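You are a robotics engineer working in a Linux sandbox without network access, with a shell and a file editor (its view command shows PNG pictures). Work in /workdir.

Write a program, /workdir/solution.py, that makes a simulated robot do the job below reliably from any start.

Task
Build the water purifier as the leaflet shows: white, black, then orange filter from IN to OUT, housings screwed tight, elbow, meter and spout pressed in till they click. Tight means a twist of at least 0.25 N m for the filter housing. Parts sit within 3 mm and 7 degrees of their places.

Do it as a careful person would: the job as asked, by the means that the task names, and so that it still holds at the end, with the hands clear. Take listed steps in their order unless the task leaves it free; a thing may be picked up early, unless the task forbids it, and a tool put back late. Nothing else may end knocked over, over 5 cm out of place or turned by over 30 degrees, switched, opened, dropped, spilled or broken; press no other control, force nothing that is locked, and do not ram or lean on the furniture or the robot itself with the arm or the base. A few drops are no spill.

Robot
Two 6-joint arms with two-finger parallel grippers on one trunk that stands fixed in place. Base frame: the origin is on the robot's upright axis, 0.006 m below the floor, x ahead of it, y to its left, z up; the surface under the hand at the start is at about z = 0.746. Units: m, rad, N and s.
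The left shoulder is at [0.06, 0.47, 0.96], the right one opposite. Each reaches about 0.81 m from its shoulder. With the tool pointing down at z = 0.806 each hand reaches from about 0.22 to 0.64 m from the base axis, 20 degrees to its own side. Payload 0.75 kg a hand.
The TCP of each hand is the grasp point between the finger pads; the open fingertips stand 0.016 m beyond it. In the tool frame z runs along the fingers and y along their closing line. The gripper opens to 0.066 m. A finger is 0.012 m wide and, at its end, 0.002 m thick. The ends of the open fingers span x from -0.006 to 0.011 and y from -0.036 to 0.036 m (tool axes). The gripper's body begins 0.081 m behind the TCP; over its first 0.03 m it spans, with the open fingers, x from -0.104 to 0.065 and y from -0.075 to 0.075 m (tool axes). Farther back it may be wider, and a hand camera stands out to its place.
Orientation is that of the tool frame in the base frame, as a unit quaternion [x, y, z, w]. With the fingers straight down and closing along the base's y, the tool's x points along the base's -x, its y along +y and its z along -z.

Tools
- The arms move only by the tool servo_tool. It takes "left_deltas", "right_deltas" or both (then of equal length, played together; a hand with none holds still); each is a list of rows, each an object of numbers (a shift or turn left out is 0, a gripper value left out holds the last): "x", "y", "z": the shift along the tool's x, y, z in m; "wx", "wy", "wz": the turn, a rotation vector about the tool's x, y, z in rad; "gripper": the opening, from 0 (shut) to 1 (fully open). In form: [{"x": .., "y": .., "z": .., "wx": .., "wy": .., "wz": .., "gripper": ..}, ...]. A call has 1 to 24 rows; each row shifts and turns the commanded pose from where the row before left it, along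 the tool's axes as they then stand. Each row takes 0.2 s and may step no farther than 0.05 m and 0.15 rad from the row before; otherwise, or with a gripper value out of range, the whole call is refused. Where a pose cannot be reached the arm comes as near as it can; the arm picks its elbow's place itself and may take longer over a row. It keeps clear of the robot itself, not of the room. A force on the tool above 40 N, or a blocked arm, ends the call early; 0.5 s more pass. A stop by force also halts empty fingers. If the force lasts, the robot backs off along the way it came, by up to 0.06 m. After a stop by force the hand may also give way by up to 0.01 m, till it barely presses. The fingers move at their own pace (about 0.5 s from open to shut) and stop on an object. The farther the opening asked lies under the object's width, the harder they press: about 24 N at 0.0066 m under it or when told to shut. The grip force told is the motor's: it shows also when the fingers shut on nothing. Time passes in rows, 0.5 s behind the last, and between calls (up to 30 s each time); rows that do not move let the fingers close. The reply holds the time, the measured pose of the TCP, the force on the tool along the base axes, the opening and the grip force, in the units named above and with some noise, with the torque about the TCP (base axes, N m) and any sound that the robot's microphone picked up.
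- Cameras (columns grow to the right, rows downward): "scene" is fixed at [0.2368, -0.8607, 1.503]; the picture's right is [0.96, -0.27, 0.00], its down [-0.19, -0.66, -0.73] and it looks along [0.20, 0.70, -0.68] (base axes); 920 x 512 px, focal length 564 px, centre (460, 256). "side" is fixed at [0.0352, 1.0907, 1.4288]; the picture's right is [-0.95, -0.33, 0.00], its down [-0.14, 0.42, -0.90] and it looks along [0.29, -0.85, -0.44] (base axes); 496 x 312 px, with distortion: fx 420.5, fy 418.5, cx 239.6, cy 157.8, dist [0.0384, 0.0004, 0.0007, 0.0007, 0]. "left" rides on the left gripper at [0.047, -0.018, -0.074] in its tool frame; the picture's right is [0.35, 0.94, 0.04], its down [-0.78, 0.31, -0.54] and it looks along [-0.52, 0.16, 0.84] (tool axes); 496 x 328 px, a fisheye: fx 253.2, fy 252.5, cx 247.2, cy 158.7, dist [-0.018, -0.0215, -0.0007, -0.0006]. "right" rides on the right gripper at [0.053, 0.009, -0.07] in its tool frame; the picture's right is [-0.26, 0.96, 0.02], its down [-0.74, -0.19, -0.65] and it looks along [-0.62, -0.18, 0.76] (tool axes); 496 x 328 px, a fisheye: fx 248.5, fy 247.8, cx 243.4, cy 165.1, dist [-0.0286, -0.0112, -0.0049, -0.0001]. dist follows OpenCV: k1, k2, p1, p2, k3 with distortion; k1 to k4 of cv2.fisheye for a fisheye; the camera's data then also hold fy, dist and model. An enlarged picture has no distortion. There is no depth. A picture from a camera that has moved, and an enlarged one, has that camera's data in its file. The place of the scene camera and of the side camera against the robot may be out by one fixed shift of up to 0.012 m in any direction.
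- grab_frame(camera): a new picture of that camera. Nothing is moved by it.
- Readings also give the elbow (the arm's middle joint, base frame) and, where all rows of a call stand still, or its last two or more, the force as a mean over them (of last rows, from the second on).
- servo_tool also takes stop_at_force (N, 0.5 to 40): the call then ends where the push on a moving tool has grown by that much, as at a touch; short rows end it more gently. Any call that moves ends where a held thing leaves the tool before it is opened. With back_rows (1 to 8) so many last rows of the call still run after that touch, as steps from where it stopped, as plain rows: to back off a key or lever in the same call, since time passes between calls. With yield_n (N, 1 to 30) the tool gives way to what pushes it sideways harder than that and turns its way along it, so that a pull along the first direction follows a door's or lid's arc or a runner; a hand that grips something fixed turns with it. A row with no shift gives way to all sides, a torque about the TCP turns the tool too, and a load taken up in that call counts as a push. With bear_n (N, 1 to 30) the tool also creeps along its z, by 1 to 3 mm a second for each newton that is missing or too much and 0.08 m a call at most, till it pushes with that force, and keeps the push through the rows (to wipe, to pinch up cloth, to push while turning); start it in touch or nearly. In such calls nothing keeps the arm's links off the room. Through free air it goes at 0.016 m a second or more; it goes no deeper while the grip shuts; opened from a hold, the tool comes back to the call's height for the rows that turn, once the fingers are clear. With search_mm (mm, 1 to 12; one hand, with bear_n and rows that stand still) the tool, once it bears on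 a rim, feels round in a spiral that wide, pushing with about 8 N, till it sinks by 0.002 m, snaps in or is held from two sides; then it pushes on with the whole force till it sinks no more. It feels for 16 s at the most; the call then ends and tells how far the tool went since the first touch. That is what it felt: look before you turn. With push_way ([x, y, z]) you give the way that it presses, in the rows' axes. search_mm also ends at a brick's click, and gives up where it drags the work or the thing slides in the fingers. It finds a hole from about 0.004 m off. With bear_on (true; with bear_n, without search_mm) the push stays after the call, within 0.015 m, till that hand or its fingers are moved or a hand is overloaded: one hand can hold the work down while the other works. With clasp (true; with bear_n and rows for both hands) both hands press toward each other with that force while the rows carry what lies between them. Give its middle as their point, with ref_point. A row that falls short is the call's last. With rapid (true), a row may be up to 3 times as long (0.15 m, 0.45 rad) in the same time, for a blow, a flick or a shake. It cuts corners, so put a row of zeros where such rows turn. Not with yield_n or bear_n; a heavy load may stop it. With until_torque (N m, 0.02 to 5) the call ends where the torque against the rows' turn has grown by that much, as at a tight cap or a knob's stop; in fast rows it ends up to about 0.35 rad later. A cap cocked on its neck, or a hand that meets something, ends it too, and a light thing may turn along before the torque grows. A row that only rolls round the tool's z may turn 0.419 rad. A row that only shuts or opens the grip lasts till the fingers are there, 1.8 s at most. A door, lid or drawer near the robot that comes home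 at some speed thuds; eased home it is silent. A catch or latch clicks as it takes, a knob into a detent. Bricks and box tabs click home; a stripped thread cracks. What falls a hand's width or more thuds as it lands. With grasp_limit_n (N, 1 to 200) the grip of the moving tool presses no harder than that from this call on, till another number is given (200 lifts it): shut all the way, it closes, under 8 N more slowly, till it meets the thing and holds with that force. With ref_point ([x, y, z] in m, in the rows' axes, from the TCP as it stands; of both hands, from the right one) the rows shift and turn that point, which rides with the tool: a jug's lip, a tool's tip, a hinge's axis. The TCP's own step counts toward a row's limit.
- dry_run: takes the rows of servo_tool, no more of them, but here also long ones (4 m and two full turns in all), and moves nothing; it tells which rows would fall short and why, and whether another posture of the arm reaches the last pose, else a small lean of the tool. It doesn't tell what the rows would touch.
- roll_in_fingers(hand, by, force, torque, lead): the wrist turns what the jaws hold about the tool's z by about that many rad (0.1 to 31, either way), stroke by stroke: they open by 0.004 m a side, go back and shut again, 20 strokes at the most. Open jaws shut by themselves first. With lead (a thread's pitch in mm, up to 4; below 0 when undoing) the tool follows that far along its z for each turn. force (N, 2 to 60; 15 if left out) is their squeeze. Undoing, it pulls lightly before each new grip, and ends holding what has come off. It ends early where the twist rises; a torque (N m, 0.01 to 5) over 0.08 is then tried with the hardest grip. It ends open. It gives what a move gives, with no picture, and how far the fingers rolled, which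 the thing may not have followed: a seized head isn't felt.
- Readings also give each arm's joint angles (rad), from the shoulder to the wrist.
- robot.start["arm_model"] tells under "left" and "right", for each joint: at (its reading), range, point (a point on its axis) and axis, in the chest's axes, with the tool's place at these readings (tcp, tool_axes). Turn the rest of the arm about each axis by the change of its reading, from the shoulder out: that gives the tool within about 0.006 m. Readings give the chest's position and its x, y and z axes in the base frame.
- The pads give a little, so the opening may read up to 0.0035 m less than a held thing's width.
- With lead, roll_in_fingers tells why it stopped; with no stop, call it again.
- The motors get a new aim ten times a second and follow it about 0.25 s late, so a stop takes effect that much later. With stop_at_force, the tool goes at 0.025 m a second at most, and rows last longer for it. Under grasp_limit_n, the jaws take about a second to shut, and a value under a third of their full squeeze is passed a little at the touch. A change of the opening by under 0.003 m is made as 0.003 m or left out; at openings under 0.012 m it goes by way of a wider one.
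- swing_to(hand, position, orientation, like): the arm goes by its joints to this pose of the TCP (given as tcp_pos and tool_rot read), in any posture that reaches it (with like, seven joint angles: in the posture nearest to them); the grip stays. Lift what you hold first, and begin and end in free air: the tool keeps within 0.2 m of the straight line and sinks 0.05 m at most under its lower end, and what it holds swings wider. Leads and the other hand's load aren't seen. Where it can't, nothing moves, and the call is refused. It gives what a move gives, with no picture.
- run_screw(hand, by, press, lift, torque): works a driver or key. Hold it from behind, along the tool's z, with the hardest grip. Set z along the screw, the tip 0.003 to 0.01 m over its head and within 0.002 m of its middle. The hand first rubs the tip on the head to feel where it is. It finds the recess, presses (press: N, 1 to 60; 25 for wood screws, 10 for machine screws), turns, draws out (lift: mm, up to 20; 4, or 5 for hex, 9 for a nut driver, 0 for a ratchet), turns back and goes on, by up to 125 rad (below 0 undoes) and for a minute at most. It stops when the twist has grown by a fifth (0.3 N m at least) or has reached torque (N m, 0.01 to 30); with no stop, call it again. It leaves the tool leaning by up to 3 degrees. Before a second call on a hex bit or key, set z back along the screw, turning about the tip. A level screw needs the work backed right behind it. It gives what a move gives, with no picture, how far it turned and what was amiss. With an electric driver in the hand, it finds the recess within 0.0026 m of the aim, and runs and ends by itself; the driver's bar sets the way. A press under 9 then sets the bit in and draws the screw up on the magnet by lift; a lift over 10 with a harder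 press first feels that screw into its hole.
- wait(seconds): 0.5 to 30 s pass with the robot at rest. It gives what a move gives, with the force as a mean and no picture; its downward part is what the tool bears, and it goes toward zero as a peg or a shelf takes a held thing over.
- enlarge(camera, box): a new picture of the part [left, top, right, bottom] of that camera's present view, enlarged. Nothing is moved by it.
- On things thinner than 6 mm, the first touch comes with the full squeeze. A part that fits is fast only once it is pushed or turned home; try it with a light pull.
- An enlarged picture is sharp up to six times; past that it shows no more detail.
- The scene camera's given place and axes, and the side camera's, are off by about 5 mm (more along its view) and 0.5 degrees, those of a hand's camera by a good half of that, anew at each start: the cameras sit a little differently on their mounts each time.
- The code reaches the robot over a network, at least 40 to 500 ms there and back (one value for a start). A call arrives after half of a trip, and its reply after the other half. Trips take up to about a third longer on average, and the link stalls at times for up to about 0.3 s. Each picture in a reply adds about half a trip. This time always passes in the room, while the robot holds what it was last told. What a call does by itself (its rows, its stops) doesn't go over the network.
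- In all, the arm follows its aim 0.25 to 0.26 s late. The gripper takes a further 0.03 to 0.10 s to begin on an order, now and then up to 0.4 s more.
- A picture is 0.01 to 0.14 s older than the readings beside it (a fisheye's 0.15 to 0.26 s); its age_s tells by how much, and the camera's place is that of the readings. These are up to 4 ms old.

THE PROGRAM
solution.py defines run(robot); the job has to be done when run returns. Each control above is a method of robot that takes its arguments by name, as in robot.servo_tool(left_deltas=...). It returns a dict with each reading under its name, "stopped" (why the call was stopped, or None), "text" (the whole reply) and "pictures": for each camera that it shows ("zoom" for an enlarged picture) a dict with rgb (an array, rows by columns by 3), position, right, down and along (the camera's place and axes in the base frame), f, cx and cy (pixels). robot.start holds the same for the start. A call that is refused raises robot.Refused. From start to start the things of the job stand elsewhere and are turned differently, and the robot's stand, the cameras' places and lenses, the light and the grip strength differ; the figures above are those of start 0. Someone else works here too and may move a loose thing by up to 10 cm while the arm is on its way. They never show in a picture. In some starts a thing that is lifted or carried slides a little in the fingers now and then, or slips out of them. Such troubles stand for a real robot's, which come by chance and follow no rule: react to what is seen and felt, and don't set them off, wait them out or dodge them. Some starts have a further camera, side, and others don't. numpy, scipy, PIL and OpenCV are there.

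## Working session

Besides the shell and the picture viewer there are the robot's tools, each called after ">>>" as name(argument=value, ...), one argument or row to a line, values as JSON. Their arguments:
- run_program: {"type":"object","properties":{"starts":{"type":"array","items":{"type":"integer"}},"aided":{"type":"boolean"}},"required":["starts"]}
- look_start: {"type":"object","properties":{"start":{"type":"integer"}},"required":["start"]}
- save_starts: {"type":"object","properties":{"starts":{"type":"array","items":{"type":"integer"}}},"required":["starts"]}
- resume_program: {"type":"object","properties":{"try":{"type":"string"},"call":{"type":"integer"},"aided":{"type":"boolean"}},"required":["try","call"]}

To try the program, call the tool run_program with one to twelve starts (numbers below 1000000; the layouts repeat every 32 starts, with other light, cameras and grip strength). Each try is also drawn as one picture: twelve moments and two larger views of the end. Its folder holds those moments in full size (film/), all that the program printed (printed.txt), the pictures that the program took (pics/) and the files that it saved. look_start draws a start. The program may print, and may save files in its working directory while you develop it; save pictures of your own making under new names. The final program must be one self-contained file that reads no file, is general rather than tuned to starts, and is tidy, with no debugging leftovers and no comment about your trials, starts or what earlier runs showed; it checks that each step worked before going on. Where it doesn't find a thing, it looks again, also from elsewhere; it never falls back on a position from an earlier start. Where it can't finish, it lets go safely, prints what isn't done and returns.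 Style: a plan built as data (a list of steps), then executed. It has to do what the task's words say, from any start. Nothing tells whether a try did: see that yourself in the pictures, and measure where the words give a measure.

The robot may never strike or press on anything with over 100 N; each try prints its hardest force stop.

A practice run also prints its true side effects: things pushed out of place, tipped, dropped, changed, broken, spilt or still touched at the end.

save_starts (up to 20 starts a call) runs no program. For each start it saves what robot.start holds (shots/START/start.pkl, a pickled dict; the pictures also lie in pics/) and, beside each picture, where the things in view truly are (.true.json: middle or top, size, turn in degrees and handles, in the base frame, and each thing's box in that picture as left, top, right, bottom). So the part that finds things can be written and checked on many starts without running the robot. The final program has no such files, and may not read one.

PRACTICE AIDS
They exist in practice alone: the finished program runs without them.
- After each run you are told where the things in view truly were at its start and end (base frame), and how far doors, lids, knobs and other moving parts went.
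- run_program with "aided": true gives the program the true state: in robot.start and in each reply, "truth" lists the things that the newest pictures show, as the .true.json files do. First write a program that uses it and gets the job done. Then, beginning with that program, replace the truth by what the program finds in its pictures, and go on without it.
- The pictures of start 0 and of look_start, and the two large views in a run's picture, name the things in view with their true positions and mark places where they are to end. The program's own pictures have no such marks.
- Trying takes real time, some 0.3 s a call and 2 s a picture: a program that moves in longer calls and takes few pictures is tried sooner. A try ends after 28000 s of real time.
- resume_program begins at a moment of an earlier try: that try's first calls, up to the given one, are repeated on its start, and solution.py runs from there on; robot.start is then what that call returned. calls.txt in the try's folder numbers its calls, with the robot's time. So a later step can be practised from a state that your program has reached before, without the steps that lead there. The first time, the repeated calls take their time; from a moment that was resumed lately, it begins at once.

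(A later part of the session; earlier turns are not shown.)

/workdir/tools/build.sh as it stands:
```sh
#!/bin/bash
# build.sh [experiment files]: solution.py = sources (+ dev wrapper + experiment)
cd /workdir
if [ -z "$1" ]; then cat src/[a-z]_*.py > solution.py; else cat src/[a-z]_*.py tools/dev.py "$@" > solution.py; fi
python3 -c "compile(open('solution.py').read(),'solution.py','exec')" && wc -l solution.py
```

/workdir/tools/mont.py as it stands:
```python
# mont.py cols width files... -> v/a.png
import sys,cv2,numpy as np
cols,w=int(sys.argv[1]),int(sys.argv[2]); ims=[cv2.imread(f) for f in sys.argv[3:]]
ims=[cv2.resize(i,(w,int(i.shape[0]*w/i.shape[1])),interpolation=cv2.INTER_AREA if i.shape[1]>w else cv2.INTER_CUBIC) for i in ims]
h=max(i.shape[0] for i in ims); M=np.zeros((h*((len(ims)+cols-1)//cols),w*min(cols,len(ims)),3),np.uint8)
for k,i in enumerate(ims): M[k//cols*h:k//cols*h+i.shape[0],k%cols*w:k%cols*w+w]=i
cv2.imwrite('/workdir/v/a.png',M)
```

```bash
cd /workdir && cat src/j_work.py src/k_run.py
```

```text
# ---------------------------------------------------------------------------------------------------- handling

# How far a part may have slid in the fingers: as a rule, and if it is not seen within that or has missed its place.
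SLIDES = [spreads(np.array([shift, 0.3, shift]), np.array([lean, angle, lean]))
          for shift, angle, lean in ((1, 2, 0.3), (5, 10, 3), (15, 15, 5))]
MOST_TRIES_WITH_LOAD = 3


class Handler(Finder):
    """Takes parts and puts them somewhere."""

    def miss(self, thing, words):
        if thing.parent is self.cell.table:
            thing.blanks.append(thing.middle)
        thing.lose()
        raise Trouble(words)

    def check_up(self, things):
        """Sees from afar that the loose ones of the parts are where they are thought to be."""
        self.park_both()
        for thing in things:
            if thing in self.cell.loose and not thing.missed_here:
                verdicts = self.cell.watch(thing, self.cell.fixed_cameras)
                if verdicts and not any(verdicts):
                    self.miss(thing, f"the {thing.name} is not where it was")

    def confirm(self, leg):
        """Sees, from just above it, that the part is still where it was."""
        cell, thing = self.cell, leg.thing
        before, loose = thing.pose @ leg.hold.frame, thing.parent is cell.table
        doubt = rest_doubt(thing.kind, thing.local, 3, 4 if thing.local[2, 2] < 0.9 else 0.3)
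        thing.loosen_about(thing.shape.bounds[0], doubt)
        verdicts = cell.watch(thing, [leg.arm.side])
        decisive = verdicts and loose and not thing.missed_here
        if not (any(verdicts) or decisive):
            verdicts = cell.watch(thing, cell.fixed_cameras)
        if not any(verdicts) and (verdicts or loose):
            self.miss(thing, f"the {thing.name} is not where it was")
        if norm((thing.pose @ leg.hold.frame - before)[:3, 3]) > 8 * MM:
            raise Trouble(f"the {thing.name} needs another hold")

    def close_on(self, leg):
        """Shuts the fingers, and checks by their opening that the part is between them."""
        self.set_opening(leg.arm, 0)
        if not max(leg.hold.width - 4 * MM, 2 * MM) < leg.arm.opening < leg.hold.width + 3 * MM:
            self.miss(leg.thing, f"the fingers missed the {leg.thing.name}")

    def approach(self, leg):
        """Brings the open fingers round the part."""
        thing, arm, opening = leg.thing, leg.arm, opening_for(leg.hold.width)
        way = way_back(thing, thing.pose, thing.pose @ leg.hold.frame)
        arm.shunned.append(thing.pose @ leg.hold.frame)
        self.set_opening(arm, opening)
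        self.travel(arm, arm.posture(shifted(thing.pose @ leg.hold.frame, way)))
        self.confirm(leg)
        arm.work, arm.way_out = thing, (opening, way)
        for back in [back for back in (0.1, 0.028, 0.012, 0.004, 0) if back < norm(way)]:
            self.glide(arm, shifted(thing.pose @ leg.hold.frame, back * unit(way)))
            if back == 0.028:
                self.confirm(leg)
        arm.shunned.pop()

    def take(self, leg):
        thing, arm = leg.thing, leg.arm
        self.approach(leg)
        arm.shunned.append(arm.hand.pose)
        self.close_on(leg)
        thing.hand_over(arm.hand)
        thing.local = shifted(thing.local, -apply(thing.local, leg.hold.frame[:3, 3])[1] * Y)
        thing.loosen_about(leg.hold.frame[:3, 3], spreads(0, 0.8))
        arm.load, arm.hold, arm.tries_with_load, arm.jarred, thing.taken_from = thing, leg.hold, 0, False, thing.pose
        if not leg.stop.holds(thing):
            self.lift(arm)
        arm.shunned.pop()

    def see_load(self, arm, cameras, others=()):
        """Sees how the part sits in the fingers, where it may have slid; tells whether the cameras bear that out.

        These views would mistake a thin part if it were given much leeway, so none of them may deny it."""
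        thing = arm.load
        radius = max(0.06, thing.shape.bounds[1] + 0.02) if others else None
        for doubt in SLIDES[:1] if thing.kind.thin else SLIDES[arm.jarred:]:
            thing.loosen_about(inverse(thing.local)[:3, 3], doubt)
            verdicts = self.cell.watch(thing, cameras, others, radius)
            if all(verdicts) or (any(verdicts) and not thing.kind.thin):
                return True
        thing.set(arm.hand, thing.local, SLIDES[0])
        return False

    def show_load(self, arm):
        """Holds a thin part out to the scene camera, to see anew how it sits in the fingers."""
        cell, thing, arm.jarred, verdicts = self.cell, arm.load, False, []
        for goal in showings(cell, arm, cell.cameras["scene"]):
            self.travel(arm, goal)
            view = cell.photo("scene", thing.middle, 0.1)
            cell.see_fingers(view, arm)
            thing.loosen_about(inverse(thing.local)[:3, 3], SLIDES[0 if verdicts else -1])
            verdicts.append(cell.see(view, thing))
        if not any(verdicts):
            thing.set(arm.hand, thing.local, SLIDES[0])

    def lift(self, arm):
        """Raises the part straight out of what it stands in."""
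        thing = arm.load
        if thing.depth:
            start = arm.hand.pose
            self.draw(arm, start, Z, thing.depth - MM, 9 * MM, 12)
            self.glide(arm, shifted(start, (thing.depth + HOVER) * Z))
            thing.depth, thing.clicked = 0, False
            self.see_load(arm, [arm.side])

    def aim(self, leg, height):
        """The frame of the hand that holds the part so high over the leg's stop."""
        return shifted(leg.stop.pose, height * Z) @ inverse(leg.thing.local)

    def line_up(self, leg, entry):
        """Brings the part to just above a height at which it enters something, by what the cameras show of both."""
        cell, thing, arm, base, before = self.cell, leg.thing, leg.arm, leg.stop.base, leg.thing.local
        self.glide(arm, self.aim(leg, entry + 0.012))
        if base is cell.table:
            self.see_load(arm, [arm.side])
        else:
            cell.manifold.loosen(spreads(np.array([0.3, 0.3, 0]), 0.1 * Z))
            cell.see(cell.panorama(arm.side), cell.manifold)
            if base is not cell.manifold:
                base.loosen(spreads(0, np.array([0.7, 0.7, 0])))
            if not self.see_load(arm, cell.fixed_cameras + [arm.side], [base]) and len(thing.blanks) < 2:
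                thing.blanks.append(thing.middle)
                arm.jarred = True
                if not thing.kind.thin:
                    arm.tries_with_load = MOST_TRIES_WITH_LOAD
                raise Trouble(f"the {thing.name} is not seen in the fingers")
        if step_size(self.aim(leg, 0), leg.stop.pose @ inverse(before)) > 0.6:
            raise Trouble(f"the {thing.name} slid in the fingers")
        for height in (0.008, 0.005, 0.002):
            self.glide(arm, self.aim(leg, entry + height))

    def lowest(self, leg):
        """The least height over the stop to which the hand has room to go; a pushed part may slide in the fingers."""
        thing, arm, stop = leg.thing, leg.arm, leg.stop
        balls = np.vstack([finger_balls(arm.opening), finger_balls(opening_for(leg.hold.width)), arm.body])
        heights, radii = np.arange(3, -26 if stop.push else -3.1, -0.5) * MM, balls[:, 3]
        middles = apply(self.aim(leg, 0), balls[:, :3]) + heights[:, None, None] * Z
        free = clearances(self.cell, middles, radii, [thing]).min(1) > (-2.5 if stop.push else 0.3) * MM
        free &= (heights > -3.1 * MM) | (gaps_to(thing.shape, stop.pose, middles, radii)[:, radii > 0].min(1) > 0)
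        return heights[max(np.cumprod(free).sum() - 1, 0)]

    def sink(self, leg):
        """Lowers the part till it rests; where it sticks, the push grows as far as is safe there."""
        thing, arm, stop, lowest = leg.thing, leg.arm, leg.stop, self.lowest(leg)
        thing.depth, push, trim = max(stop.entries[0], SOCKET_DEPTH), 0, np.zeros(3)
        for _ in range(24):
            before = stop.offset(thing)[2]
            aim = self.aim(leg, before - 2 * MM if push else max(before - 4 * MM, lowest))
            stopped = self.glide(arm, shifted(aim, trim), push)["stopped"]
            trim, height = trimmed(trim, stop.offset(thing) * (1, 1, 0), 3 * MM), stop.offset(thing)[2]
            if stopped or thing.clicked or height < lowest + 0.7 * MM:
                break
            if before - height < MM:
                limit = stop.push if height < 3 * MM else np.clip(stop.push, 6, np.inf if stop.holds(thing) else 12)
                if push >= limit:
                    break
                push = min(push + 6, limit)
        arrived = stop.holds(thing) if stop.entries[-1] else height < 4 * MM
        if push:
            self.glide(arm, self.aim(leg, height), 0)
        if not arrived:
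            arm.jarred = True
            raise Trouble(f"the {thing.name} did not go down into its place")

    def let_go(self, leg):
        """Opens the fingers and backs off; the part is taken to stay as it was held."""
        thing, arm = leg.thing, leg.arm
        thing.hand_over(leg.stop.base)
        arm.load, arm.way_out = None, (opening_for(leg.hold.width), way_back(thing, thing.pose, arm.hand.pose))
        self.back_off(arm)

    def put(self, leg):
        """Brings the held part to the leg's stop; if it stands in that already, it is only turned and pushed."""
        thing, arm, stop = leg.thing, leg.arm, leg.stop
        arm.shunned.append(self.aim(leg, 0))
        hand = inverse(thing.local)
        turning = free_turn(self.cell, arm, thing, hand, arm.opening, stop) if stop.holds(thing) else None
        if turning is not None:
            self.follow(arm, turning, 0)
        else:
            self.lift(arm)
            if arm.jarred and thing.kind.thin:
                self.show_load(arm)
            self.travel(arm, arm.posture(self.aim(leg, stop.entries[0] + HOVER)))
            for entry in stop.entries:
                thing.depth = stop.entries[0] - entry
                self.line_up(leg, entry)
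        self.sink(leg)
        arm.shunned.pop()
        self.let_go(leg)

    def leave_load(self, arm):
        """Opens the fingers and backs off; the part will have to be looked for."""
        thing, arm.load = arm.load, None
        arm.way_out = opening_for(arm.opening + MM), way_back(thing, thing.pose, arm.hand.pose)
        thing.lose()
        self.back_off(arm)

    def see_left(self, leg):
        """Sees whether the part stayed where it was let go."""
        self.see_at(leg.thing, leg.stop.base, leg.stop.local)

    def put_down(self, arm):
        """Gets rid of the held part: on a free spot if that can be, else on whatever it comes to rest on below."""
        thing, arm.tries_with_load = arm.load, max(arm.tries_with_load, MOST_TRIES_WITH_LOAD) + 1
        leg = arm.tries_with_load <= MOST_TRIES_WITH_LOAD + 1 and resting_leg(self.cell, thing)
        if leg:
            self.put(leg)
            return self.see_left(leg)
        for _ in range(60):
            before = arm.hand.pose
            if self.glide(arm, shifted(before, -7 * MM * Z), 0)["stopped"] or (before - arm.hand.pose)[2, 3] < 2 * MM:
                break
        return self.leave_load(arm)

    def make_room(self, things, choose):
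        """Moves away one of the fewest neighbours without which choose would give a leg for the parts."""
        cell = self.cell
        for count, thing in itertools.product((1, 2, 4), things):
            others = sorted((other for other in cell.loose if other is not thing),
                            key=lambda other: norm(other.middle - thing.middle))
            for some in itertools.combinations(others[:4], count):
                with cell.without(some):
                    freed = choose([thing])
                for other in some if freed else ():
                    if clearing_leg(cell, other, thing):
                        return self.see_left(self.carry([other], lambda held: clearing_leg(cell, held[0], thing)))
        raise OutOfReach(f"no hand can bring the {things[0].name} to its place")

    def settle_others(self, things):
        """Puts down any other part that is still held, and finds any that got lost."""
        for other in self.cell.things:
            if other not in things and self.cell.arm_with(other):
                self.put_down(self.cell.arm_with(other))
            if other not in things and not other.parent and other.last_seen is not None and not self.locate(other):
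                other.last_seen = None

    def carry(self, things, choose):
        """Does the leg that choose gives for the parts, and gives it back.

        Where the leg ends is chosen anew once it is seen how the part really sits in the fingers."""
        self.settle_others(things)
        arm = next(filter(None, map(self.cell.arm_with, things)), None)
        if not arm:
            leg = choose(things)
            if not leg:
                self.check_up(things)
                self.make_room(things, choose)
                raise Trouble(f"the {things[0].name} was hemmed in")
            self.take(leg)
            arm = leg.arm
        leg = arm.tries_with_load < MOST_TRIES_WITH_LOAD and choose([arm.load])
        if not leg:
            self.put_down(arm)
            raise Trouble(f"the {things[0].name} needs another hold")
        arm.tries_with_load += 1
        self.put(leg)
        return leg

    def free_hands(self):
        for arm in self.cell.arms.values():
            self.back_off(arm)

    def withdraw(self):
        """Puts down what is still held, and takes both hands away."""
        for arm in self.cell.arms.values():
            if arm.load:
                self.put_down(arm)
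        self.park_both()


# ---------------------------------------------------------------------------------------------------- building

SCREW_PUSH, FIRM_PUSH, STEERING_GAIN = 4, 30, 0.4 / MM
SEATED_TORQUE, TIGHT_READING = 0.35, 0.5
MOST_TURN, STROKE_RESERVE = 2000 * DEG, 15 * DEG


class Seat(namedtuple("Seat", "part base foot yaw entries release push")):
    """Where a part belongs on a base: its foot (mm) and yaw (degrees), the heights at which the foot meets something
    on the way down, the height at which the part is let go, and the hardest push (N) that it gets."""

    @property
    def home(self):
        return pose(np.array(self.foot) * MM, turn(self.yaw * DEG * Z))

    @property
    def loosely(self):
        """The seat of a fitting that is only stood in its port."""
        return self._replace(release=self.entries[0] - LOOSE_DEPTH / MM, push=0)

    def stop(self, cell):
        return Stop(cell.named(self.base)[0], shifted(self.home, (self.release - self.foot[2]) * MM * Z),
                    tuple((entry - self.release) * MM for entry in self.entries), self.push)

    def has(self, thing, height=1.8 * MM, angle=6 * DEG):
        """Whether the part was seen in the seat, at most so high over its home and so far turned."""
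        off = inverse(self.home) @ thing.local
< truncated 10 characters >w = 0 if thing.kind.round else abs(yaw_of(off[:3, 0]))
        return (isinstance(thing.parent, Thing) and thing.parent.name == self.base and norm(off[:2, 3]) < 2.5 * MM
                and off[2, 3] < height and max(angle_between(off[:3, 2], Z), yaw) < angle)

    def takes(self, thing):
        """Whether the part may go home now. A click locks a fitting's turn, so that has to be seen right before."""
        return thing.kind.round or thing.clicked or self.has(thing, 7 * MM, 20 * DEG)


class Builder(Handler):
    """Fits the parts."""

    def find_again(self, thing, seat):
        """Looks for a lost part, first in the seat if it was last seen over that; an insert is hidden there."""
        goal = seat.stop(self.cell)
        over = thing.last_seen is not None and norm((thing.last_seen - goal.pose[:3, 3])[:2]) < thing.shape.bounds[1]
        guess = (goal.base, seat.home) if over and thing.kind.round and seat.part not in INSERTS else None
        if not self.locate(thing, guess):
            if not (over and seat.part in INSERTS):
                raise Trouble(f"the {thing.name} was not found")
            thing.set(goal.base, seat.home, SEAT_DOUBT)
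        if goal.holds(thing) and thing.parent is not goal.base:
            if not self.see_at(thing, goal.base, inverse(goal.base.pose) @ thing.pose):
                raise Trouble(f"the {thing.name} was not found")
        if thing.parent is goal.base:
            thing.depth = max(goal.entries[0], SOCKET_DEPTH)

    def bring(self, seat, is_there):
        """Carries a part to the seat, leg by leg, till it is seen to be there; gives the part."""
        cell, goal = self.cell, seat.stop(self.cell)
        for _ in range(7):
            things = [thing for thing in cell.named(seat.part) if not thing.fitted]
            for thing in things:
                if not thing.parent:
                    self.find_again(thing, seat)
                if is_there(thing):
                    return thing
            things = [thing for thing in things if cell.arm_with(thing) or goal.holds(thing)] or things
            stop = goal if seat.takes(things[0]) else seat.loosely.stop(cell)
            leg = self.carry(things, lambda some: next_leg(cell, some, stop)[1])
            if leg.last and seat.part in INSERTS:
                leg.thing.set(goal.base, seat.home, SEAT_DOUBT)
            elif not (leg.last and seat.part == "ring" and self.see_at(leg.thing, goal.base, seat.home)):
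                self.see_left(leg)
        raise Trouble(f"the {seat.part} did not get home")

    def set_aside(self, seats):
        """Moves the parts that would be out of reach behind the manifold once those before them stand on it."""
        cell, homes, foreseen = self.cell, {"manifold": pose()}, []
        for i, seat in enumerate(seats):
            goal = seat.stop(cell)
            goal = goal._replace(base=cell.manifold, local=homes[seat.base] @ goal.local)
            if all(later.part != seat.part for later in seats[i + 1:]):
                for thing in cell.named(seat.part):
                    if not thing.parent and thing.last_seen is not None:
                        self.locate(thing)
                    if cell.arm_with(thing) or (thing in cell.loose and better_early(cell, thing, goal, foreseen)):
                        with contextlib.suppress(OutOfReach):
                            self.see_left(self.carry([thing], lambda some: early_leg(cell, some[0], goal, foreseen)[1]))
            homes[seat.part] = homes[seat.base] @ seat.home
            foreseen.append((KINDS[seat.part].shape, cell.manifold.pose @ homes[seat.part]))

    def stand_loosely(self, seat, barring):
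        """Stands a fitting loosely in its port now, if the part of the other seat would bar its way there later."""
        cell, goal = self.cell, seat.stop(self.cell)
        thing, foreseen = cell.named(seat.part)[0], [(KINDS[barring.part].shape, barring.stop(cell).pose)]
        leg = thing in cell.loose and next_leg(cell, [thing], goal, foreseen)[1]
        if not (leg and leg.last):
            self.bring(seat, lambda fitting: fitting.parent is goal.base and goal.holds(fitting))

    def place(self, seat):
        self.bring(seat, seat.has).fitted = True

    def press_in(self, seat):
        """Presses a plug in, and harder if it stands proud; with each try a little more of that is let pass.

        If it seems to lie too deep, its lower rim has been taken for its upper one, and it is sought higher up."""
        heights = iter((1.4 * MM, 1.9 * MM))

        def is_home(plug):
            if seat.has(plug, -2.5 * MM) and not self.see_at(plug, plug.parent, shifted(seat.home, 6 * MM * Z)):
                raise Trouble("the plug is not seen in its filter")
            return seat.has(plug, 6 * MM) and seat.has(plug, next(heights, 2.3 * MM))

        self.bring(seat, lambda plug: seat.has(plug, 6 * MM))
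        self.bring(seat._replace(push=FIRM_PUSH), is_home).fitted = True

    def straighten(self, seat):
        """Sets a seated part upright if it leans; with each try a little more of a lean is let pass."""
        thing, angles = self.cell.named(seat.part)[0], itertools.count(1.2 * DEG, 0.5 * DEG)
        thing.fitted = False
        if thing.parent is self.cell.manifold:
            self.see_at(thing, thing.parent, thing.local)
        with contextlib.suppress(OutOfReach):
            self.bring(seat, lambda part: seat.has(part, angle=next(angles)))
        thing.fitted = seat.has(thing)
        if not thing.fitted:
            raise Trouble(f"the {thing.name} cannot be set upright")

    def click_in(self, seat):
        """Presses a fitting in till it clicks, or till it is seen right down after several hard pushes."""
        looks = itertools.count()
        self.bring(seat, lambda thing: seat.has(thing, 2.3 * MM, np.pi) if thing.clicked
                   else next(looks) > 4 and seat.has(thing, 0.5 * MM)).fitted = True

    def bear_on(self, leg):
        """Sets the fingertips on the loose part, draws it upright by them, and pushes it ever harder toward its stem.

        The arm gives way sideways under that; it is steered back, and meanwhile the push grows but little."""
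        thing, arm, push, steering = leg.thing, leg.arm, 0, np.zeros(3)
        self.approach(leg)
        touch, home = thing.pose @ leg.hold.frame, leg.stop.pose @ leg.hold.frame
        way = unit(apply(leg.stop.pose, 0.01 * Z) - apply(home, FINGER[:2].mean(0) * MM))
        for hand in itertools.chain([touch] * 3, itertools.repeat(home)):
            aim = shifted(hand, ((arm.hand.pose - hand)[:3, 3] @ way + 2 * MM) * way)
            stopped = self.glide(arm, aim, push, push * way * (1, 1, 0) + steering)["stopped"]
            off = (arm.hand.pose - hand)[:3, 3]
            if stopped or thing.clicked or norm(off) > 9 * MM or push >= leg.stop.push:
                break
            aside = off - off @ way * way
            steering = np.clip(steering - STEERING_GAIN * aside, -8, 8)
            push += 2 if hand is home and norm(aside) < 1.5 * MM else 0.5
        self.back_off(arm)
        self.see_left(leg)

    def push_in(self, seat):
        """Stands the spout loosely in its port till it is seen to point the right way, and pushes it home by its
        arch till it clicks, or is seen right down after several pushes. Between the pads its tube may roll, so it
        is pressed in that way only if no hand can reach its arch."""
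        angles = itertools.count(4.5 * DEG, 0.5 * DEG)

        def is_ready(spout):
            return seat.has(spout, 7 * MM, np.pi if spout.clicked else next(angles))

        for _ in range(4):
            thing = self.bring(seat.loosely, is_ready)
            if thing.clicked:
                break
            leg = pushing_leg(self.cell, thing, seat.stop(self.cell))
            if not leg:
                self.click_in(seat)
                return
            self.bear_on(leg)
        thing.fitted = seat.has(thing, 3 * MM, np.pi) if thing.clicked else seat.has(thing, 0.5 * MM, DEG)
        if not thing.fitted:
            raise Trouble("the spout did not click in")

    def inspect(self, seat):
        """Tells of a fitting that was seen to sit askew; the click has locked it, so it is left as it is."""
        if not seat.has(self.cell.named(seat.part)[0], 3 * MM, 7 * DEG):
            raise Trouble(f"the {seat.part} has clicked in askew")

    def swivel(self, leg, start, end, push=None, **options):
        """Turns the hand clockwise about the axis of the part, from one angle past the leg's hold to another."""
        place, angles = leg.thing.pose, np.linspace(start, end, 2 + int(abs(end - start) / (7.5 * DEG)))[1:]
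        hands = place @ frames(np.zeros(3), spin(2, -angles)) @ leg.hold.frame
        if push is not None:
            hands[:, 2, 3] = leg.arm.hand.pose[2, 3]
        reply = self.follow(leg.arm, leg.arm.posture(hands), push, **options)
        lag = yaw_of((inverse(place) @ leg.arm.hand.pose @ inverse(hands[-1]) @ place)[:3, 0])
        return reply, end - lag

    def tighten(self, leg, angle):
        """Goes on in small steps from where the twist began to grow; tells whether the housing then is tight."""
        for start in angle + np.arange(3) * 6 * DEG:
            reply, _ = self.swivel(leg, start, start + 6 * DEG, SCREW_PUSH)
            if reply[f"{leg.arm.side}_wrist_torque"][2] > TIGHT_READING:
                return True
        return False

    def screw_down(self, leg, stroke):
        """Turns the housing, stroke by stroke, till it is tight."""
        for _ in range(int(MOST_TURN / stroke)):
            self.close_on(leg)
            reply, angle = self.swivel(leg, 0, stroke, SCREW_PUSH, until_torque=SEATED_TORQUE)
            seated = "torque" in (reply["stopped"] or "") or reply[f"{leg.arm.side}_wrist_torque"][2] > SEATED_TORQUE
            if seated and self.tighten(leg, angle):
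                return
            self.glide(leg.arm, leg.arm.hand.pose, 0)
            if not self.open_to(leg.arm, FULL_OPENING):
                leg.arm.shunned.append(leg.arm.hand.pose)
                raise Trouble("the fingers have no room to open")
            self.swivel(leg, angle, 0)
        raise Trouble("the housing did not get tight")

    def screw_on(self, seat):
        """Puts a housing on its thread and screws it down. The hand keeps to the height of the thread's start, and
        has room to sink from there."""
        cell = self.cell
        thing = self.bring(seat, lambda housing: seat.has(housing, 9 * MM))
        thing.set(cell.manifold, seat.home, spreads(np.array([0.5, 0.5, 3]), 0.3))
        leg, span = longest_stroke(cell, thing)
        thing.local = shifted(seat.home, 3 * MM * Z)
        self.approach(leg)
        leg.arm.shunned.append(leg.arm.hand.pose)
        thing.local = shifted(thing.local, (seat.release * MM - thing.local[2, 3]) * Z)
        self.screw_down(leg, max(span - STROKE_RESERVE, 0.7 * span))
        self.back_off(leg.arm)
        thing.fitted = self.see_at(thing, cell.manifold, seat.home) and seat.has(thing)
        if not thing.fitted:
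            raise Trouble("the housing is not down on its ring")


# ---------------------------------------------------------------------------------------------------- the plan

Step = namedtuple("Step", "words action arguments", defaults=((),))


def on_boss(part, colour, height, entries, release, push):
    return Seat(part, "manifold", (0, BOSSES[colour], height), 0, entries, release, push)


def in_port(part, port, yaw, depth, release_depth, push):
    x, y, top = PORTS[port]
    return Seat(part, "manifold", (x, y, top - depth), yaw, (top,), top - release_depth, push)


RING_STEPS = [Step(f"lay a ring round the {colour} filter's boss", Builder.place,
                   [on_boss("ring", colour, 0, (17,), 17, 0)]) for colour in BOSSES]
FILTER_STEPS = [Step(f"set the {colour} filter on its spigot", Builder.place,
                     [on_boss(f"{colour} filter", colour, 16, (32,), 16, 12)]) for colour in BOSSES]
PLUG_STEPS = [Step(f"push a plug into the {colour} filter", Builder.press_in,
                   [Seat("plug", f"{colour} filter", (0, 0, 86.5), 0, (95,), 86.5, 24)]) for colour in BOSSES]
MIDDLE_FIRST = ("black", "white", "orange")
UPRIGHT_STEPS = [Step(f"see that the {colour} filter stands upright", Builder.straighten,
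                      [on_boss(f"{colour} filter", colour, 16, (32,), 16, 6)]) for colour in MIDDLE_FIRST]
HOUSING_STEPS = [Step(f"screw a housing tight over the {colour} filter", Builder.screw_on,
                      [on_boss("housing", colour, 5, (120, 16), 11, SCREW_PUSH)]) for colour in MIDDLE_FIRST]
PORT_STEPS = [
    Step("put the strainer into IN", Builder.place, [in_port("strainer", "IN", 0, 38, 7, 0)]),
    Step("put the restrictor into OUT", Builder.place, [in_port("restrictor", "OUT", 0, 38, 7, 0)]),
    Step("click the elbow into IN", Builder.click_in, [in_port("elbow", "IN", 90, 17, 17, FIRM_PUSH)]),
    Step("click the meter into its port", Builder.click_in, [in_port("meter", "METER", 0, 17, 17, FIRM_PUSH)]),
    Step("click the spout into OUT", Builder.push_in, [in_port("spout", "OUT", 180, 17, 17, FIRM_PUSH)]),
]
SPOUT_AHEAD = Step("bring the spout over early if the meter would bar its way", Builder.stand_loosely,
                   [PORT_STEPS[4].arguments[0].loosely, PORT_STEPS[3].arguments[0]])
SEATS = [step.arguments[0] for step in FILTER_STEPS + PLUG_STEPS + HOUSING_STEPS + PORT_STEPS]
SET_ASIDE = Step("set aside the parts that would get out of reach", Builder.set_aside, [SEATS])
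WITHDRAW = Step("take the hands away", Builder.withdraw)
PLAN = [
    Step("look over the table", Builder.survey),
    *(Step(f"learn the errors of the {side} arm", Builder.calibrate, [side]) for side in HANDS),
    Step("find the remaining parts", Builder.find_the_rest),
    *RING_STEPS,
    SET_ASIDE,
    *FILTER_STEPS,
    *PLUG_STEPS,
    SET_ASIDE,
    *itertools.chain(*zip(UPRIGHT_STEPS, HOUSING_STEPS)),
    *PORT_STEPS[:3],
    SPOUT_AHEAD,
    *PORT_STEPS[3:],
    *(Step(f"have the {seat.part} sit straight", Builder.inspect, [seat]) for seat in SEATS if seat.part in FITTINGS),
    WITHDRAW,
]
ATTEMPTS = 12


def attempt(builder, step):
    """Does the step, again after each mishap; gives the last mishap if it could not be done."""
    mishap = None
    for _ in range(ATTEMPTS):
        try:
            builder.free_hands()
            step.action(builder, *step.arguments)
            return None
        except Exception as trouble:
            mishap = trouble
    return mishap


def run(robot):
    builder = Builder(robot)
    for done, step in enumerate(PLAN):
        mishap = attempt(builder, step)
        if mishap:
            attempt(builder, WITHDRAW)
            print(f"Stopped, because {mishap}. Not done: {'; '.join(step.words for step in PLAN[done:-1])}.")
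            return
    print("The purifier is built.")
```

```bash
cd /workdir && sed -i 's/^SEATED_TORQUE, TIGHT_READING = 0.35, 0.5$/SEATED_TORQUE, TIGHT_READING = 0.35, 0.6/' src/j_work.py && tools/build.sh && python tools/unused.py; awk 'length>120' src/*.py; grep -n "print\|open(" solution.py; cp solution.py clean_052.py; sed -n 1,130p solution.py
```

```text
2832 solution.py
never loaded: ['run']
2830:            print(f"Stopped, because {mishap}. Not done: {'; '.join(step.words for step in PLAN[done:-1])}.")
2832:    print("The purifier is built.")
"""Builds the water purifier as its leaflet shows.

Known shapes are fitted to the edges in the pictures. One Kalman filter holds where the parts, the cameras and the
hands truly are, so that each grasp and each insertion is steered by what the hand's own camera sees.
"""
import contextlib
import functools
import itertools
from collections import namedtuple

import cv2
import numpy as np
from scipy.sparse.csgraph import dijkstra
from scipy.spatial import ConvexHull
from scipy.spatial.transform import Rotation

cv2.setNumThreads(1)

MM = 1e-3
DEG = np.pi / 180
X, Y, Z = np.eye(3)
HANDS = ("left", "right")


class Trouble(Exception):
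    """A step did not work; it may be tried again."""


class OutOfReach(Trouble):
    """No hand can do what is asked, as things stand."""


# ---------------------------------------------------------------------------------------------------- geometry

def unit(v):
    v = np.asarray(v, float)
    return v / (np.linalg.norm(v, axis=-1, keepdims=True) + 1e-12)


def norm(v):
    return float(np.linalg.norm(v))


def cross(a, b):
    return a[..., [1, 2, 0]] * b[..., [2, 0, 1]] - a[..., [2, 0, 1]] * b[..., [1, 2, 0]]


def skew(v):
    return np.array([[0, -v[2], v[1]], [v[2], 0, -v[0]], [-v[1], v[0], 0]])


def turn(vector):
    """Rotation matrix of a rotation vector."""
    return cv2.Rodrigues(np.asarray(vector, float))[0]


def turn_vector(matrix):
    return Rotation.from_matrix(matrix).as_rotvec()


def turn_onto(a, b):
    """The smallest rotation that takes direction a to direction b."""
    axis = cross(a, b)
    if norm(axis) < 1e-9:
        return np.eye(3) if a @ b > 0 else turn(np.pi * across(a)[0])
    return turn(unit(axis) * np.arctan2(norm(axis), a @ b))


def across(axis):
    """Two unit vectors square to the axis and to each other."""
    u = unit(cross(Y if abs(axis[1]) < 0.9 else X, axis))
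    return u, cross(axis, u)


def ring_of(centre, radius, axis, count):
    u, v = across(axis)
    angles = np.linspace(0, 2 * np.pi, count, endpoint=False)[:, None]
    return centre + radius * (np.cos(angles) * u + np.sin(angles) * v)


def angle_between(a, b):
    return float(np.arctan2(norm(cross(a, b)), a @ b))


def pose(position=(0, 0, 0), rotation=np.eye(3)):
    matrix = np.eye(4)
    matrix[:3, :3], matrix[:3, 3] = rotation, position
    return matrix


def inverse(frame):
    return pose(-frame[:3, :3].T @ frame[:3, 3], frame[:3, :3].T)


def apply(frame, points):
    return points @ frame[:3, :3].T + frame[:3, 3]


def shifted(frame, shift):
    return pose(frame[:3, 3] + shift, frame[:3, :3])


def nudged(frame, twist, pivot=None):
    """The frame shifted by twist[:3] and turned by twist[3:] about the pivot, which is its origin by default."""
    pivot = frame[:3, 3] if pivot is None else pivot
    rotation = turn(twist[3:])
    return pose(pivot + twist[:3] + rotation @ (frame[:3, 3] - pivot), rotation @ frame[:3, :3])


def twist_between(a, b):
    return np.r_[b[:3, 3] - a[:3, 3], turn_vector(b[:3, :3] @ a[:3, :3].T)]


def lever(offset):
    """Takes a twist about one point to the same twist about a point that lies so far from it."""
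    matrix = np.eye(6)
    matrix[:3, 3:] = -skew(offset)
    return matrix


def yaw_of(direction):
    return float(np.arctan2(direction[1], direction[0]))


def ramp(value, low, high):
    return np.clip((value - low) / (high - low), 0, 1)


# ------------------------------------------------------------------------------------------------------ shapes
```

>>> run_program(
  starts=[200,201,202,203,204,205,206,207],
)

```text
start 200: the program ran to its end; ended at 1937 s after 1154 calls; force stops 0; side effects: none; picture: runs/052_start200/film.png
truly, at the start (base frame, m): sealing ring middle [0.328, -0.089, 0.76], turned -91.0 degrees; white filter middle [0.386, -0.556, 0.791], turned -137.0 degrees; filter plug middle [0.554, -0.184, 0.752], turned -3.0 degrees; sealing ring middle [0.321, -0.178, 0.76], turned -95.0 degrees; black filter middle [0.32, -0.452, 0.791], turned -173.0 degrees; filter plug middle [0.344, 0.049, 0.752], turned -35.0 degrees; sealing ring middle [0.312, -0.27, 0.76], turned 90.0 degrees; orange filter middle [0.597, -0.056, 0.791], turned 62.0 degrees; filter plug middle [0.556, -0.239, 0.752], turned 9.0 degrees; inlet strainer middle [0.621, -0.553, 0.752], turned -70.0 degrees; flow restrictor middle [0.548, -0.309, 0.752], turned -139.0 degrees; filter housing middle [0.581, 0.054, 0.773], turned 91.0 degrees; filter housing middle [0.457, 0.209, 0.773], turned 6.0 degrees; filter housing middle [0.624, 0.201, 0.773], turned 39.0 degrees; inlet elbow middle [0.317, 0.272, 0.753], turned 176.0 degrees; pressure meter middle [0.608, 0.315, 0.764], turned 110.0 degrees
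truly, at the end (base frame, m): sealing ring middle [0.488, -0.111, 0.776], turned 34.0 degrees; white filter middle [0.494, -0.021, 0.837], turned 61.0 degrees; filter plug middle [0.483, -0.201, 0.885], turned 35.0 degrees; sealing ring middle [0.493, -0.021, 0.776], turned 90.0 degrees; black filter middle [0.488, -0.111, 0.837], turned 14.0 degrees; filter plug middle [0.488, -0.111, 0.885], turned -89.0 degrees; sealing ring middle [0.483, -0.201, 0.776], turned 54.0 degrees; orange filter middle [0.483, -0.201, 0.837], turned -51.0 degrees; filter plug middle [0.494, -0.021, 0.885], turned -35.0 degrees; flow restrictor middle [0.403, -0.231, 0.782], turned 27.0 degrees; filter housing middle [0.483, -0.201, 0.84], turned -8.0 degrees; filter housing middle [0.488, -0.111, 0.84], turned 157.0 degrees; filter housing middle [0.493, -0.021, 0.84], turned 75.0 degrees; inlet elbow middle [0.418, 0.025, 0.82], turned -93.0 degrees; pressure meter middle [0.413, -0.062, 0.796], turned 137.0 degrees; outlet spout middle [0.38, -0.229, 0.852], turned -96.0 degrees
The purifier is built.

start 201: the program ran to its end; ended at 2072 s after 1366 calls; force stops 0; side effects: none; picture: runs/052_start201/film.png
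truly, at the start (base frame, m): sealing ring middle [0.39, 0.195, 0.75], turned 98.0 degrees; white filter middle [0.423, -0.157, 0.781], turned -172.0 degrees; filter plug middle [0.69, -0.205, 0.742], turned -8.0 degrees; sealing ring middle [0.403, 0.106, 0.75], turned 98.0 degrees; black filter middle [0.542, -0.132, 0.781], turned -157.0 degrees; filter plug middle [0.346, -0.078, 0.742], turned -20.0 degrees; sealing ring middle [0.416, 0.017, 0.75], turned 95.0 degrees; orange filter middle [0.437, -0.242, 0.781], turned 125.0 degrees; filter plug middle [0.584, -0.225, 0.742], turned 8.0 degrees; inlet strainer middle [0.557, -0.249, 0.743], turned -40.0 degrees; flow restrictor middle [0.662, 0.406, 0.743], turned -31.0 degrees; filter housing middle [0.661, -0.053, 0.764], turned 88.0 degrees; filter housing middle [0.706, 0.193, 0.764], turned 79.0 degrees; filter housing middle [0.789, 0.455, 0.764], turned -52.0 degrees; inlet elbow middle [0.622, 0.517, 0.744], turned 149.0 degrees; pressure meter middle [0.552, 0.348, 0.755], turned 151.0 degrees
truly, at the end (base frame, m): sealing ring middle [0.573, 0.113, 0.766], turned 37.0 degrees; white filter middle [0.581, 0.202, 0.828], turned -98.0 degrees; filter plug middle [0.564, 0.022, 0.876], turned 36.0 degrees; sealing ring middle [0.581, 0.202, 0.766], turned 3.0 degrees; black filter middle [0.573, 0.113, 0.828], turned -173.0 degrees; filter plug middle [0.581, 0.201, 0.876], turned -36.0 degrees; sealing ring middle [0.564, 0.022, 0.766], turned 44.0 degrees; orange filter middle [0.564, 0.023, 0.828], turned 89.0 degrees; filter plug middle [0.574, 0.113, 0.876], turned 66.0 degrees; inlet strainer middle [0.506, 0.244, 0.773], turned 35.0 degrees; filter housing middle [0.581, 0.202, 0.83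], turned -174.0 degrees; filter housing middle [0.564, 0.023, 0.83], turned 167.0 degrees; filter housing middle [0.573, 0.112, 0.83], turned -146.0 degrees; inlet elbow middle [0.507, 0.251, 0.811], turned -95.0 degrees; pressure meter middle [0.499, 0.164, 0.787], turned -74.0 degrees; outlet spout middle [0.46, -0.001, 0.843], turned -100.0 degrees
The purifier is built.

start 202: the program ran to its end; ended at 1664 s after 1201 calls; force stops 0; side effects: none; picture: runs/052_start202/film.png
truly, at the start (base frame, m): sealing ring middle [0.347, -0.067, 0.76], turned 91.0 degrees; white filter middle [0.675, -0.396, 0.791], turned -35.0 degrees; filter plug middle [0.667, -0.152, 0.752], turned -140.0 degrees; sealing ring middle [0.35, -0.158, 0.76], turned 95.0 degrees; black filter middle [0.627, -0.538, 0.791], turned 4.0 degrees; filter plug middle [0.361, 0.0, 0.752], turned 173.0 degrees; sealing ring middle [0.352, -0.246, 0.76], turned -91.0 degrees; orange filter middle [0.511, -0.414, 0.791], turned -31.0 degrees; filter plug middle [0.643, -0.077, 0.752], turned 74.0 degrees; inlet strainer middle [0.401, -0.446, 0.752], turned 94.0 degrees; flow restrictor middle [0.622, -0.334, 0.752], turned 102.0 degrees; filter housing middle [0.463, 0.326, 0.773], turned -77.0 degrees; filter housing middle [0.514, 0.161, 0.773], turned -12.0 degrees; filter housing middle [0.709, 0.277, 0.773], turned 7.0 degrees; inlet elbow middle [0.611, 0.374, 0.753], turned -126.0 degrees; pressure meter middle [0.305, 0.293, 0.764], turned -56.0 degrees
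truly, at the end (base frame, m): sealing ring middle [0.548, -0.013, 0.776], turned 125.0 degrees; white filter middle [0.547, -0.013, 0.837], turned 27.0 degrees; filter plug middle [0.554, -0.193, 0.885], turned -88.0 degrees; sealing ring middle [0.553, -0.193, 0.776], turned -23.0 degrees; black filter middle [0.55, -0.103, 0.837], turned 56.0 degrees; filter plug middle [0.55, -0.103, 0.885], turned -135.0 degrees; sealing ring middle [0.551, -0.103, 0.776], turned 126.0 degrees; orange filter middle [0.554, -0.193, 0.837], turned 151.0 degrees; filter plug middle [0.546, -0.014, 0.885], turned -63.0 degrees; inlet strainer middle [0.468, 0.02, 0.782], turned -63.0 degrees; flow restrictor middle [0.477, -0.231, 0.782], turned 115.0 degrees; filter housing middle [0.55, -0.103, 0.84], turned 151.0 degrees; filter housing middle [0.554, -0.193, 0.84], turned 6.0 degrees; filter housing middle [0.547, -0.013, 0.84], turned 161.0 degrees; inlet elbow middle [0.468, 0.027, 0.82], turned -88.0 degrees; pressure meter middle [0.471, -0.061, 0.797], turned 47.0 degrees
The purifier is built.

start 203: the program ran to its end; ended at 1682 s after 1097 calls; force stops 0; side effects: none; picture: runs/052_start203/film.png
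truly, at the start (base frame, m): sealing ring middle [0.286, -0.14, 0.763], turned 84.0 degrees; white filter middle [0.569, -0.164, 0.794], turned -24.0 degrees; filter plug middle [0.606, -0.211, 0.755], turned 159.0 degrees; sealing ring middle [0.284, -0.23, 0.763], turned -72.0 degrees; black filter middle [0.588, -0.332, 0.794], turned -48.0 degrees; filter plug middle [0.467, -0.467, 0.755], turned -86.0 degrees; sealing ring middle [0.282, -0.32, 0.763], turned 93.0 degrees; orange filter middle [0.271, -0.505, 0.794], turned -152.0 degrees; filter plug middle [0.324, -0.389, 0.755], turned 140.0 degrees; inlet strainer middle [0.396, -0.531, 0.756], turned -25.0 degrees; flow restrictor middle [0.353, -0.348, 0.756], turned 71.0 degrees; filter housing middle [0.473, 0.064, 0.777], turned 44.0 degrees; filter housing middle [0.328, 0.325, 0.777], turned 87.0 degrees; filter housing middle [0.644, 0.063, 0.777], turned -30.0 degrees; inlet elbow middle [0.434, 0.184, 0.757], turned 118.0 degrees; pressure meter middle [0.652, 0.266, 0.768], turned -106.0 degrees
truly, at the end (base frame, m): sealing ring middle [0.491, -0.182, 0.779], turned -95.0 degrees; white filter middle [0.495, -0.092, 0.841], turned 25.0 degrees; filter plug middle [0.488, -0.271, 0.889], turned -123.0 degrees; sealing ring middle [0.494, -0.092, 0.779], turned 76.0 degrees; black filter middle [0.491, -0.182, 0.841], turned 41.0 degrees; filter plug middle [0.495, -0.092, 0.889], turned 163.0 degrees; sealing ring middle [0.488, -0.272, 0.779], turned 120.0 degrees; orange filter middle [0.488, -0.272, 0.841], turned 7.0 degrees; filter plug middle [0.492, -0.182, 0.889], turned -121.0 degrees; inlet strainer middle [0.418, -0.054, 0.786], turned 79.0 degrees; flow restrictor middle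 [0.409, -0.304, 0.786], turned -132.0 degrees; filter housing middle [0.491, -0.182, 0.843], turned -88.0 degrees; filter housing middle [0.495, -0.092, 0.843], turned 102.0 degrees; filter housing middle [0.488, -0.272, 0.843], turned 16.0 degrees; inlet elbow middle [0.418, -0.047, 0.824], turned -92.0 degrees; pressure meter middle [0.415, -0.134, 0.8], turned -117.0 degrees
The purifier is built.

start 204: the program ran to its end; ended at 1913 s after 1240 calls; force stops 0; side effects: none; picture: runs/052_start204/film.png
truly, at the start (base frame, m): sealing ring middle [0.338, -0.015, 0.766], turned -101.0 degrees; white filter middle [0.36, -0.443, 0.797], turned -95.0 degrees; filter plug middle [0.418, 0.289, 0.758], turned -72.0 degrees; sealing ring middle [0.324, -0.101, 0.766], turned -99.0 degrees; black filter middle [0.34, -0.365, 0.797], turned -5.0 degrees; filter plug middle [0.616, -0.177, 0.758], turned 133.0 degrees; sealing ring middle [0.306, -0.192, 0.766], turned 98.0 degrees; orange filter middle [0.615, -0.33, 0.797], turned -100.0 degrees; filter plug middle [0.533, -0.515, 0.758], turned 177.0 degrees; inlet strainer middle [0.494, -0.456, 0.758], turned 137.0 degrees; flow restrictor middle [0.267, -0.318, 0.758], turned -134.0 degrees; filter housing middle [0.612, 0.084, 0.779], turned 97.0 degrees; filter housing middle [0.299, 0.267, 0.779], turned -94.0 degrees; filter housing middle [0.529, 0.378, 0.779], turned 43.0 degrees; inlet elbow middle [0.359, 0.341, 0.759], turned -134.0 degrees; pressure meter middle [0.327, 0.081, 0.77], turned 107.0 degrees
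truly, at the end (base frame, m): sealing ring middle [0.504, -0.119, 0.782], turned 155.0 degrees; white filter middle [0.51, -0.03, 0.843], turned 151.0 degrees; filter plug middle [0.5, -0.209, 0.891], turned 54.0 degrees; sealing ring middle [0.509, -0.03, 0.782], turned 113.0 degrees; black filter middle [0.506, -0.119, 0.843], turned -120.0 degrees; filter plug middle [0.506, -0.119, 0.891], turned 159.0 degrees; sealing ring middle [0.501, -0.209, 0.782], turned -176.0 degrees; orange filter middle [0.501, -0.209, 0.843], turned 135.0 degrees; filter plug middle [0.51, -0.029, 0.891], turned 12.0 degrees; inlet strainer middle [0.433, 0.009, 0.788], turned -46.0 degrees; flow restrictor middle [0.421, -0.24, 0.788], turned 149.0 degrees; filter housing middle [0.501, -0.209, 0.846], turned -131.0 degrees; filter housing middle [0.51, -0.03, 0.846], turned 157.0 degrees; filter housing middle [0.505, -0.119, 0.846], turned 133.0 degrees; inlet elbow middle [0.434, 0.017, 0.826], turned -94.0 degrees; pressure meter middle [0.43, -0.07, 0.802], turned 114.0 degrees
The purifier is built.

start 205: the program ran to its end; ended at 1768 s after 1174 calls; force stops 0; side effects: none; picture: runs/052_start205/film.png
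truly, at the start (base frame, m): sealing ring middle [0.338, 0.031, 0.757], turned -91.0 degrees; white filter middle [0.579, -0.346, 0.788], turned 134.0 degrees; filter plug middle [0.31, -0.32, 0.749], turned -80.0 degrees; sealing ring middle [0.334, -0.059, 0.757], turned 88.0 degrees; black filter middle [0.532, -0.429, 0.788], turned -44.0 degrees; filter plug middle [0.496, -0.501, 0.749], turned 72.0 degrees; sealing ring middle [0.331, -0.155, 0.757], turned 68.0 degrees; orange filter middle [0.564, -0.125, 0.788], turned 36.0 degrees; filter plug middle [0.469, 0.237, 0.749], turned 69.0 degrees; inlet strainer middle [0.38, -0.33, 0.75], turned 66.0 degrees; flow restrictor middle [0.392, -0.212, 0.75], turned 172.0 degrees; filter housing middle [0.581, -0.013, 0.77], turned -94.0 degrees; filter housing middle [0.576, 0.207, 0.77], turned -99.0 degrees; filter housing middle [0.452, 0.364, 0.77], turned 69.0 degrees; inlet elbow middle [0.448, 0.148, 0.75], turned -88.0 degrees; pressure meter middle [0.615, 0.323, 0.762], turned -8.0 degrees
truly, at the end (base frame, m): sealing ring middle [0.502, -0.147, 0.773], turned -70.0 degrees; white filter middle [0.498, 0.033, 0.834], turned -164.0 degrees; filter plug middle [0.5, -0.057, 0.882], turned 120.0 degrees; sealing ring middle [0.499, 0.033, 0.773], turned 118.0 degrees; black filter middle [0.5, -0.057, 0.834], turned 116.0 degrees; filter plug middle [0.498, 0.033, 0.883], turned -108.0 degrees; sealing ring middle [0.501, -0.056, 0.773], turned 70.0 degrees; orange filter middle [0.502, -0.147, 0.834], turned -73.0 degrees; filter plug middle [0.503, -0.147, 0.882], turned 140.0 degrees; inlet strainer middle [0.419, 0.067, 0.78], turned -153.0 degrees; flow restrictor middle [0.424, -0.184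, 0.78], turned 141.0 degrees; filter housing middle [0.502, -0.147, 0.837], turned -169.0 degrees; filter housing middle [0.498, 0.033, 0.837], turned -169.0 degrees; filter housing middle [0.5, -0.057, 0.837], turned 153.0 degrees; inlet elbow middle [0.42, 0.074, 0.817], turned -89.0 degrees; pressure meter middle [0.421, -0.013, 0.794], turned 23.0 degrees
The purifier is built.

start 206: the program ran to its end; ended at 1705 s after 1170 calls; force stops 0; side effects: none; picture: runs/052_start206/film.png
truly, at the start (base frame, m): sealing ring middle [0.371, 0.017, 0.757], turned 91.0 degrees; white filter middle [0.521, -0.288, 0.788], turned 20.0 degrees; filter plug middle [0.597, 0.156, 0.749], turned 140.0 degrees; sealing ring middle [0.372, -0.073, 0.757], turned 91.0 degrees; black filter middle [0.428, -0.336, 0.788], turned 105.0 degrees; filter plug middle [0.42, -0.466, 0.749], turned 90.0 degrees; sealing ring middle [0.373, -0.163, 0.757], turned 91.0 degrees; orange filter middle [0.568, -0.446, 0.788], turned -40.0 degrees; filter plug middle [0.732, -0.366, 0.749], turned 34.0 degrees; inlet strainer middle [0.569, -0.313, 0.749], turned -82.0 degrees; flow restrictor middle [0.479, -0.396, 0.749], turned 101.0 degrees; filter housing middle [0.558, 0.094, 0.77], turned -6.0 degrees; filter housing middle [0.46, 0.432, 0.77], turned 179.0 degrees; filter housing middle [0.587, 0.282, 0.77], turned -122.0 degrees; inlet elbow middle [0.502, 0.285, 0.75], turned -27.0 degrees; pressure meter middle [0.47, 0.164, 0.761], turned 134.0 degrees
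truly, at the end (base frame, m): sealing ring middle [0.535, -0.004, 0.773], turned 27.0 degrees; white filter middle [0.536, -0.004, 0.834], turned -4.0 degrees; filter plug middle [0.519, -0.184, 0.882], turned 179.0 degrees; sealing ring middle [0.526, -0.094, 0.773], turned 93.0 degrees; black filter middle [0.527, -0.094, 0.834], turned -49.0 degrees; sealing ring middle [0.517, -0.184, 0.773], turned -82.0 degrees; orange filter middle [0.518, -0.184, 0.834], turned 171.0 degrees; inlet strainer middle [0.461, 0.038, 0.779], turned -129.0 degrees; flow restrictor middle [0.437, -0.211, 0.779], turned -114.0 degrees; filter housing middle [0.535, -0.005, 0.837], turned 84.0 degrees; filter housing middle [0.526, -0.094, 0.837], turned 148.0 degrees; filter housing middle [0.517, -0.184, 0.837], turned 167.0 degrees; inlet elbow middle [0.462, 0.045, 0.817], turned -96.0 degrees; pressure meter middle [0.453, -0.042, 0.794], turned -130.0 degrees; outlet spout middle [0.413, -0.208, 0.849], turned -96.0 degrees
The purifier is built.

start 207: the program ran to its end; ended at 2066 s after 1081 calls; force stops 0; side effects: none; picture: runs/052_start207/film.png
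truly, at the start (base frame, m): sealing ring middle [0.299, 0.082, 0.751], turned -100.0 degrees; white filter middle [0.614, -0.364, 0.782], turned 16.0 degrees; filter plug middle [0.562, -0.014, 0.743], turned 115.0 degrees; sealing ring middle [0.282, -0.002, 0.751], turned -106.0 degrees; black filter middle [0.411, -0.436, 0.782], turned 148.0 degrees; filter plug middle [0.294, -0.178, 0.743], turned -138.0 degrees; sealing ring middle [0.264, -0.095, 0.751], turned 77.0 degrees; orange filter middle [0.409, -0.208, 0.782], turned 20.0 degrees; filter plug middle [0.264, -0.249, 0.743], turned -16.0 degrees; inlet strainer middle [0.307, -0.287, 0.743], turned 21.0 degrees; flow restrictor middle [0.595, 0.371, 0.743], turned 38.0 degrees; filter housing middle [0.498, 0.245, 0.764], turned -74.0 degrees; filter housing middle [0.431, 0.496, 0.764], turned -166.0 degrees; filter housing middle [0.704, 0.432, 0.764], turned 5.0 degrees; inlet elbow middle [0.347, 0.374, 0.744], turned -161.0 degrees; pressure meter middle [0.693, 0.282, 0.755], turned -85.0 degrees
truly, at the end (base frame, m): sealing ring middle [0.462, 0.109, 0.767], turned -148.0 degrees; white filter middle [0.462, 0.109, 0.828], turned 131.0 degrees; filter plug middle [0.445, -0.07, 0.876], turned 154.0 degrees; sealing ring middle [0.454, 0.02, 0.767], turned 3.0 degrees; black filter middle [0.453, 0.02, 0.828], turned -43.0 degrees; filter plug middle [0.461, 0.109, 0.876], turned 156.0 degrees; sealing ring middle [0.446, -0.071, 0.767], turned -137.0 degrees; orange filter middle [0.446, -0.07, 0.828], turned -98.0 degrees; filter plug middle [0.453, 0.02, 0.876], turned -118.0 degrees; flow restrictor middle [0.365, -0.098, 0.773], turned 76.0 degrees; filter housing middle [0.454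, 0.02, 0.831], turned 84.0 degrees; filter housing middle [0.462, 0.109, 0.831], turned 94.0 degrees; filter housing middle [0.446, -0.07, 0.831], turned 161.0 degrees; inlet elbow middle [0.388, 0.158, 0.811], turned -95.0 degrees; pressure meter middle [0.38, 0.072, 0.787], turned -22.0 degrees; outlet spout middle [0.341, -0.096, 0.843], turned -94.0 degrees
The purifier is built.
```

```bash
cd /workdir && cmp solution.py clean_052.py && ls runs/052_start202 runs/052_start202/film | head -40; cat tools/pm.sh; cat tools/ends.sh
```

```text
runs/052_start202:
calls.txt
film
film.png
pics
printed.txt
solution.py

runs/052_start202/film:
00_0s.png
01_46s.png
02_99s.png
03_166s.png
04_265s.png
05_410s.png
06_572s.png
07_748s.png
08_923s.png
09_1139s.png
10_1402s.png
11_1664s.png
#!/bin/bash
# pm.sh run lo hi cols width : montage of the program's own pictures
fs=$(ls runs/$1/pics | grep png | sort -n | awk -F_ -v a=$2 -v b=$3 -v d=runs/$1/pics '$1+0>=a && $1+0<=b {print d"/"$0}')
python3 tools/mont.py $4 $5 $fs
#!/bin/bash
# final SEEN per step + last torque of each housing
for d in runs/$1_start*; do echo -n "${d#*_start}: "; awk '/STEP/{if(s)printf "%s | ",s; if(t)printf "T%s | ",t; s="";t=""} /SEEN (plug|elbow|spout|meter|housing) True/{gsub(/[][]/," "); if($4=="elbow"||$4=="spout") s=substr($4,1,2)" "$8" y"$11; else s=substr($4,1,1)$8} /TURN/{gsub(/[][]/," ");t=$NF} END{print ""}' $d/log.txt; done
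```

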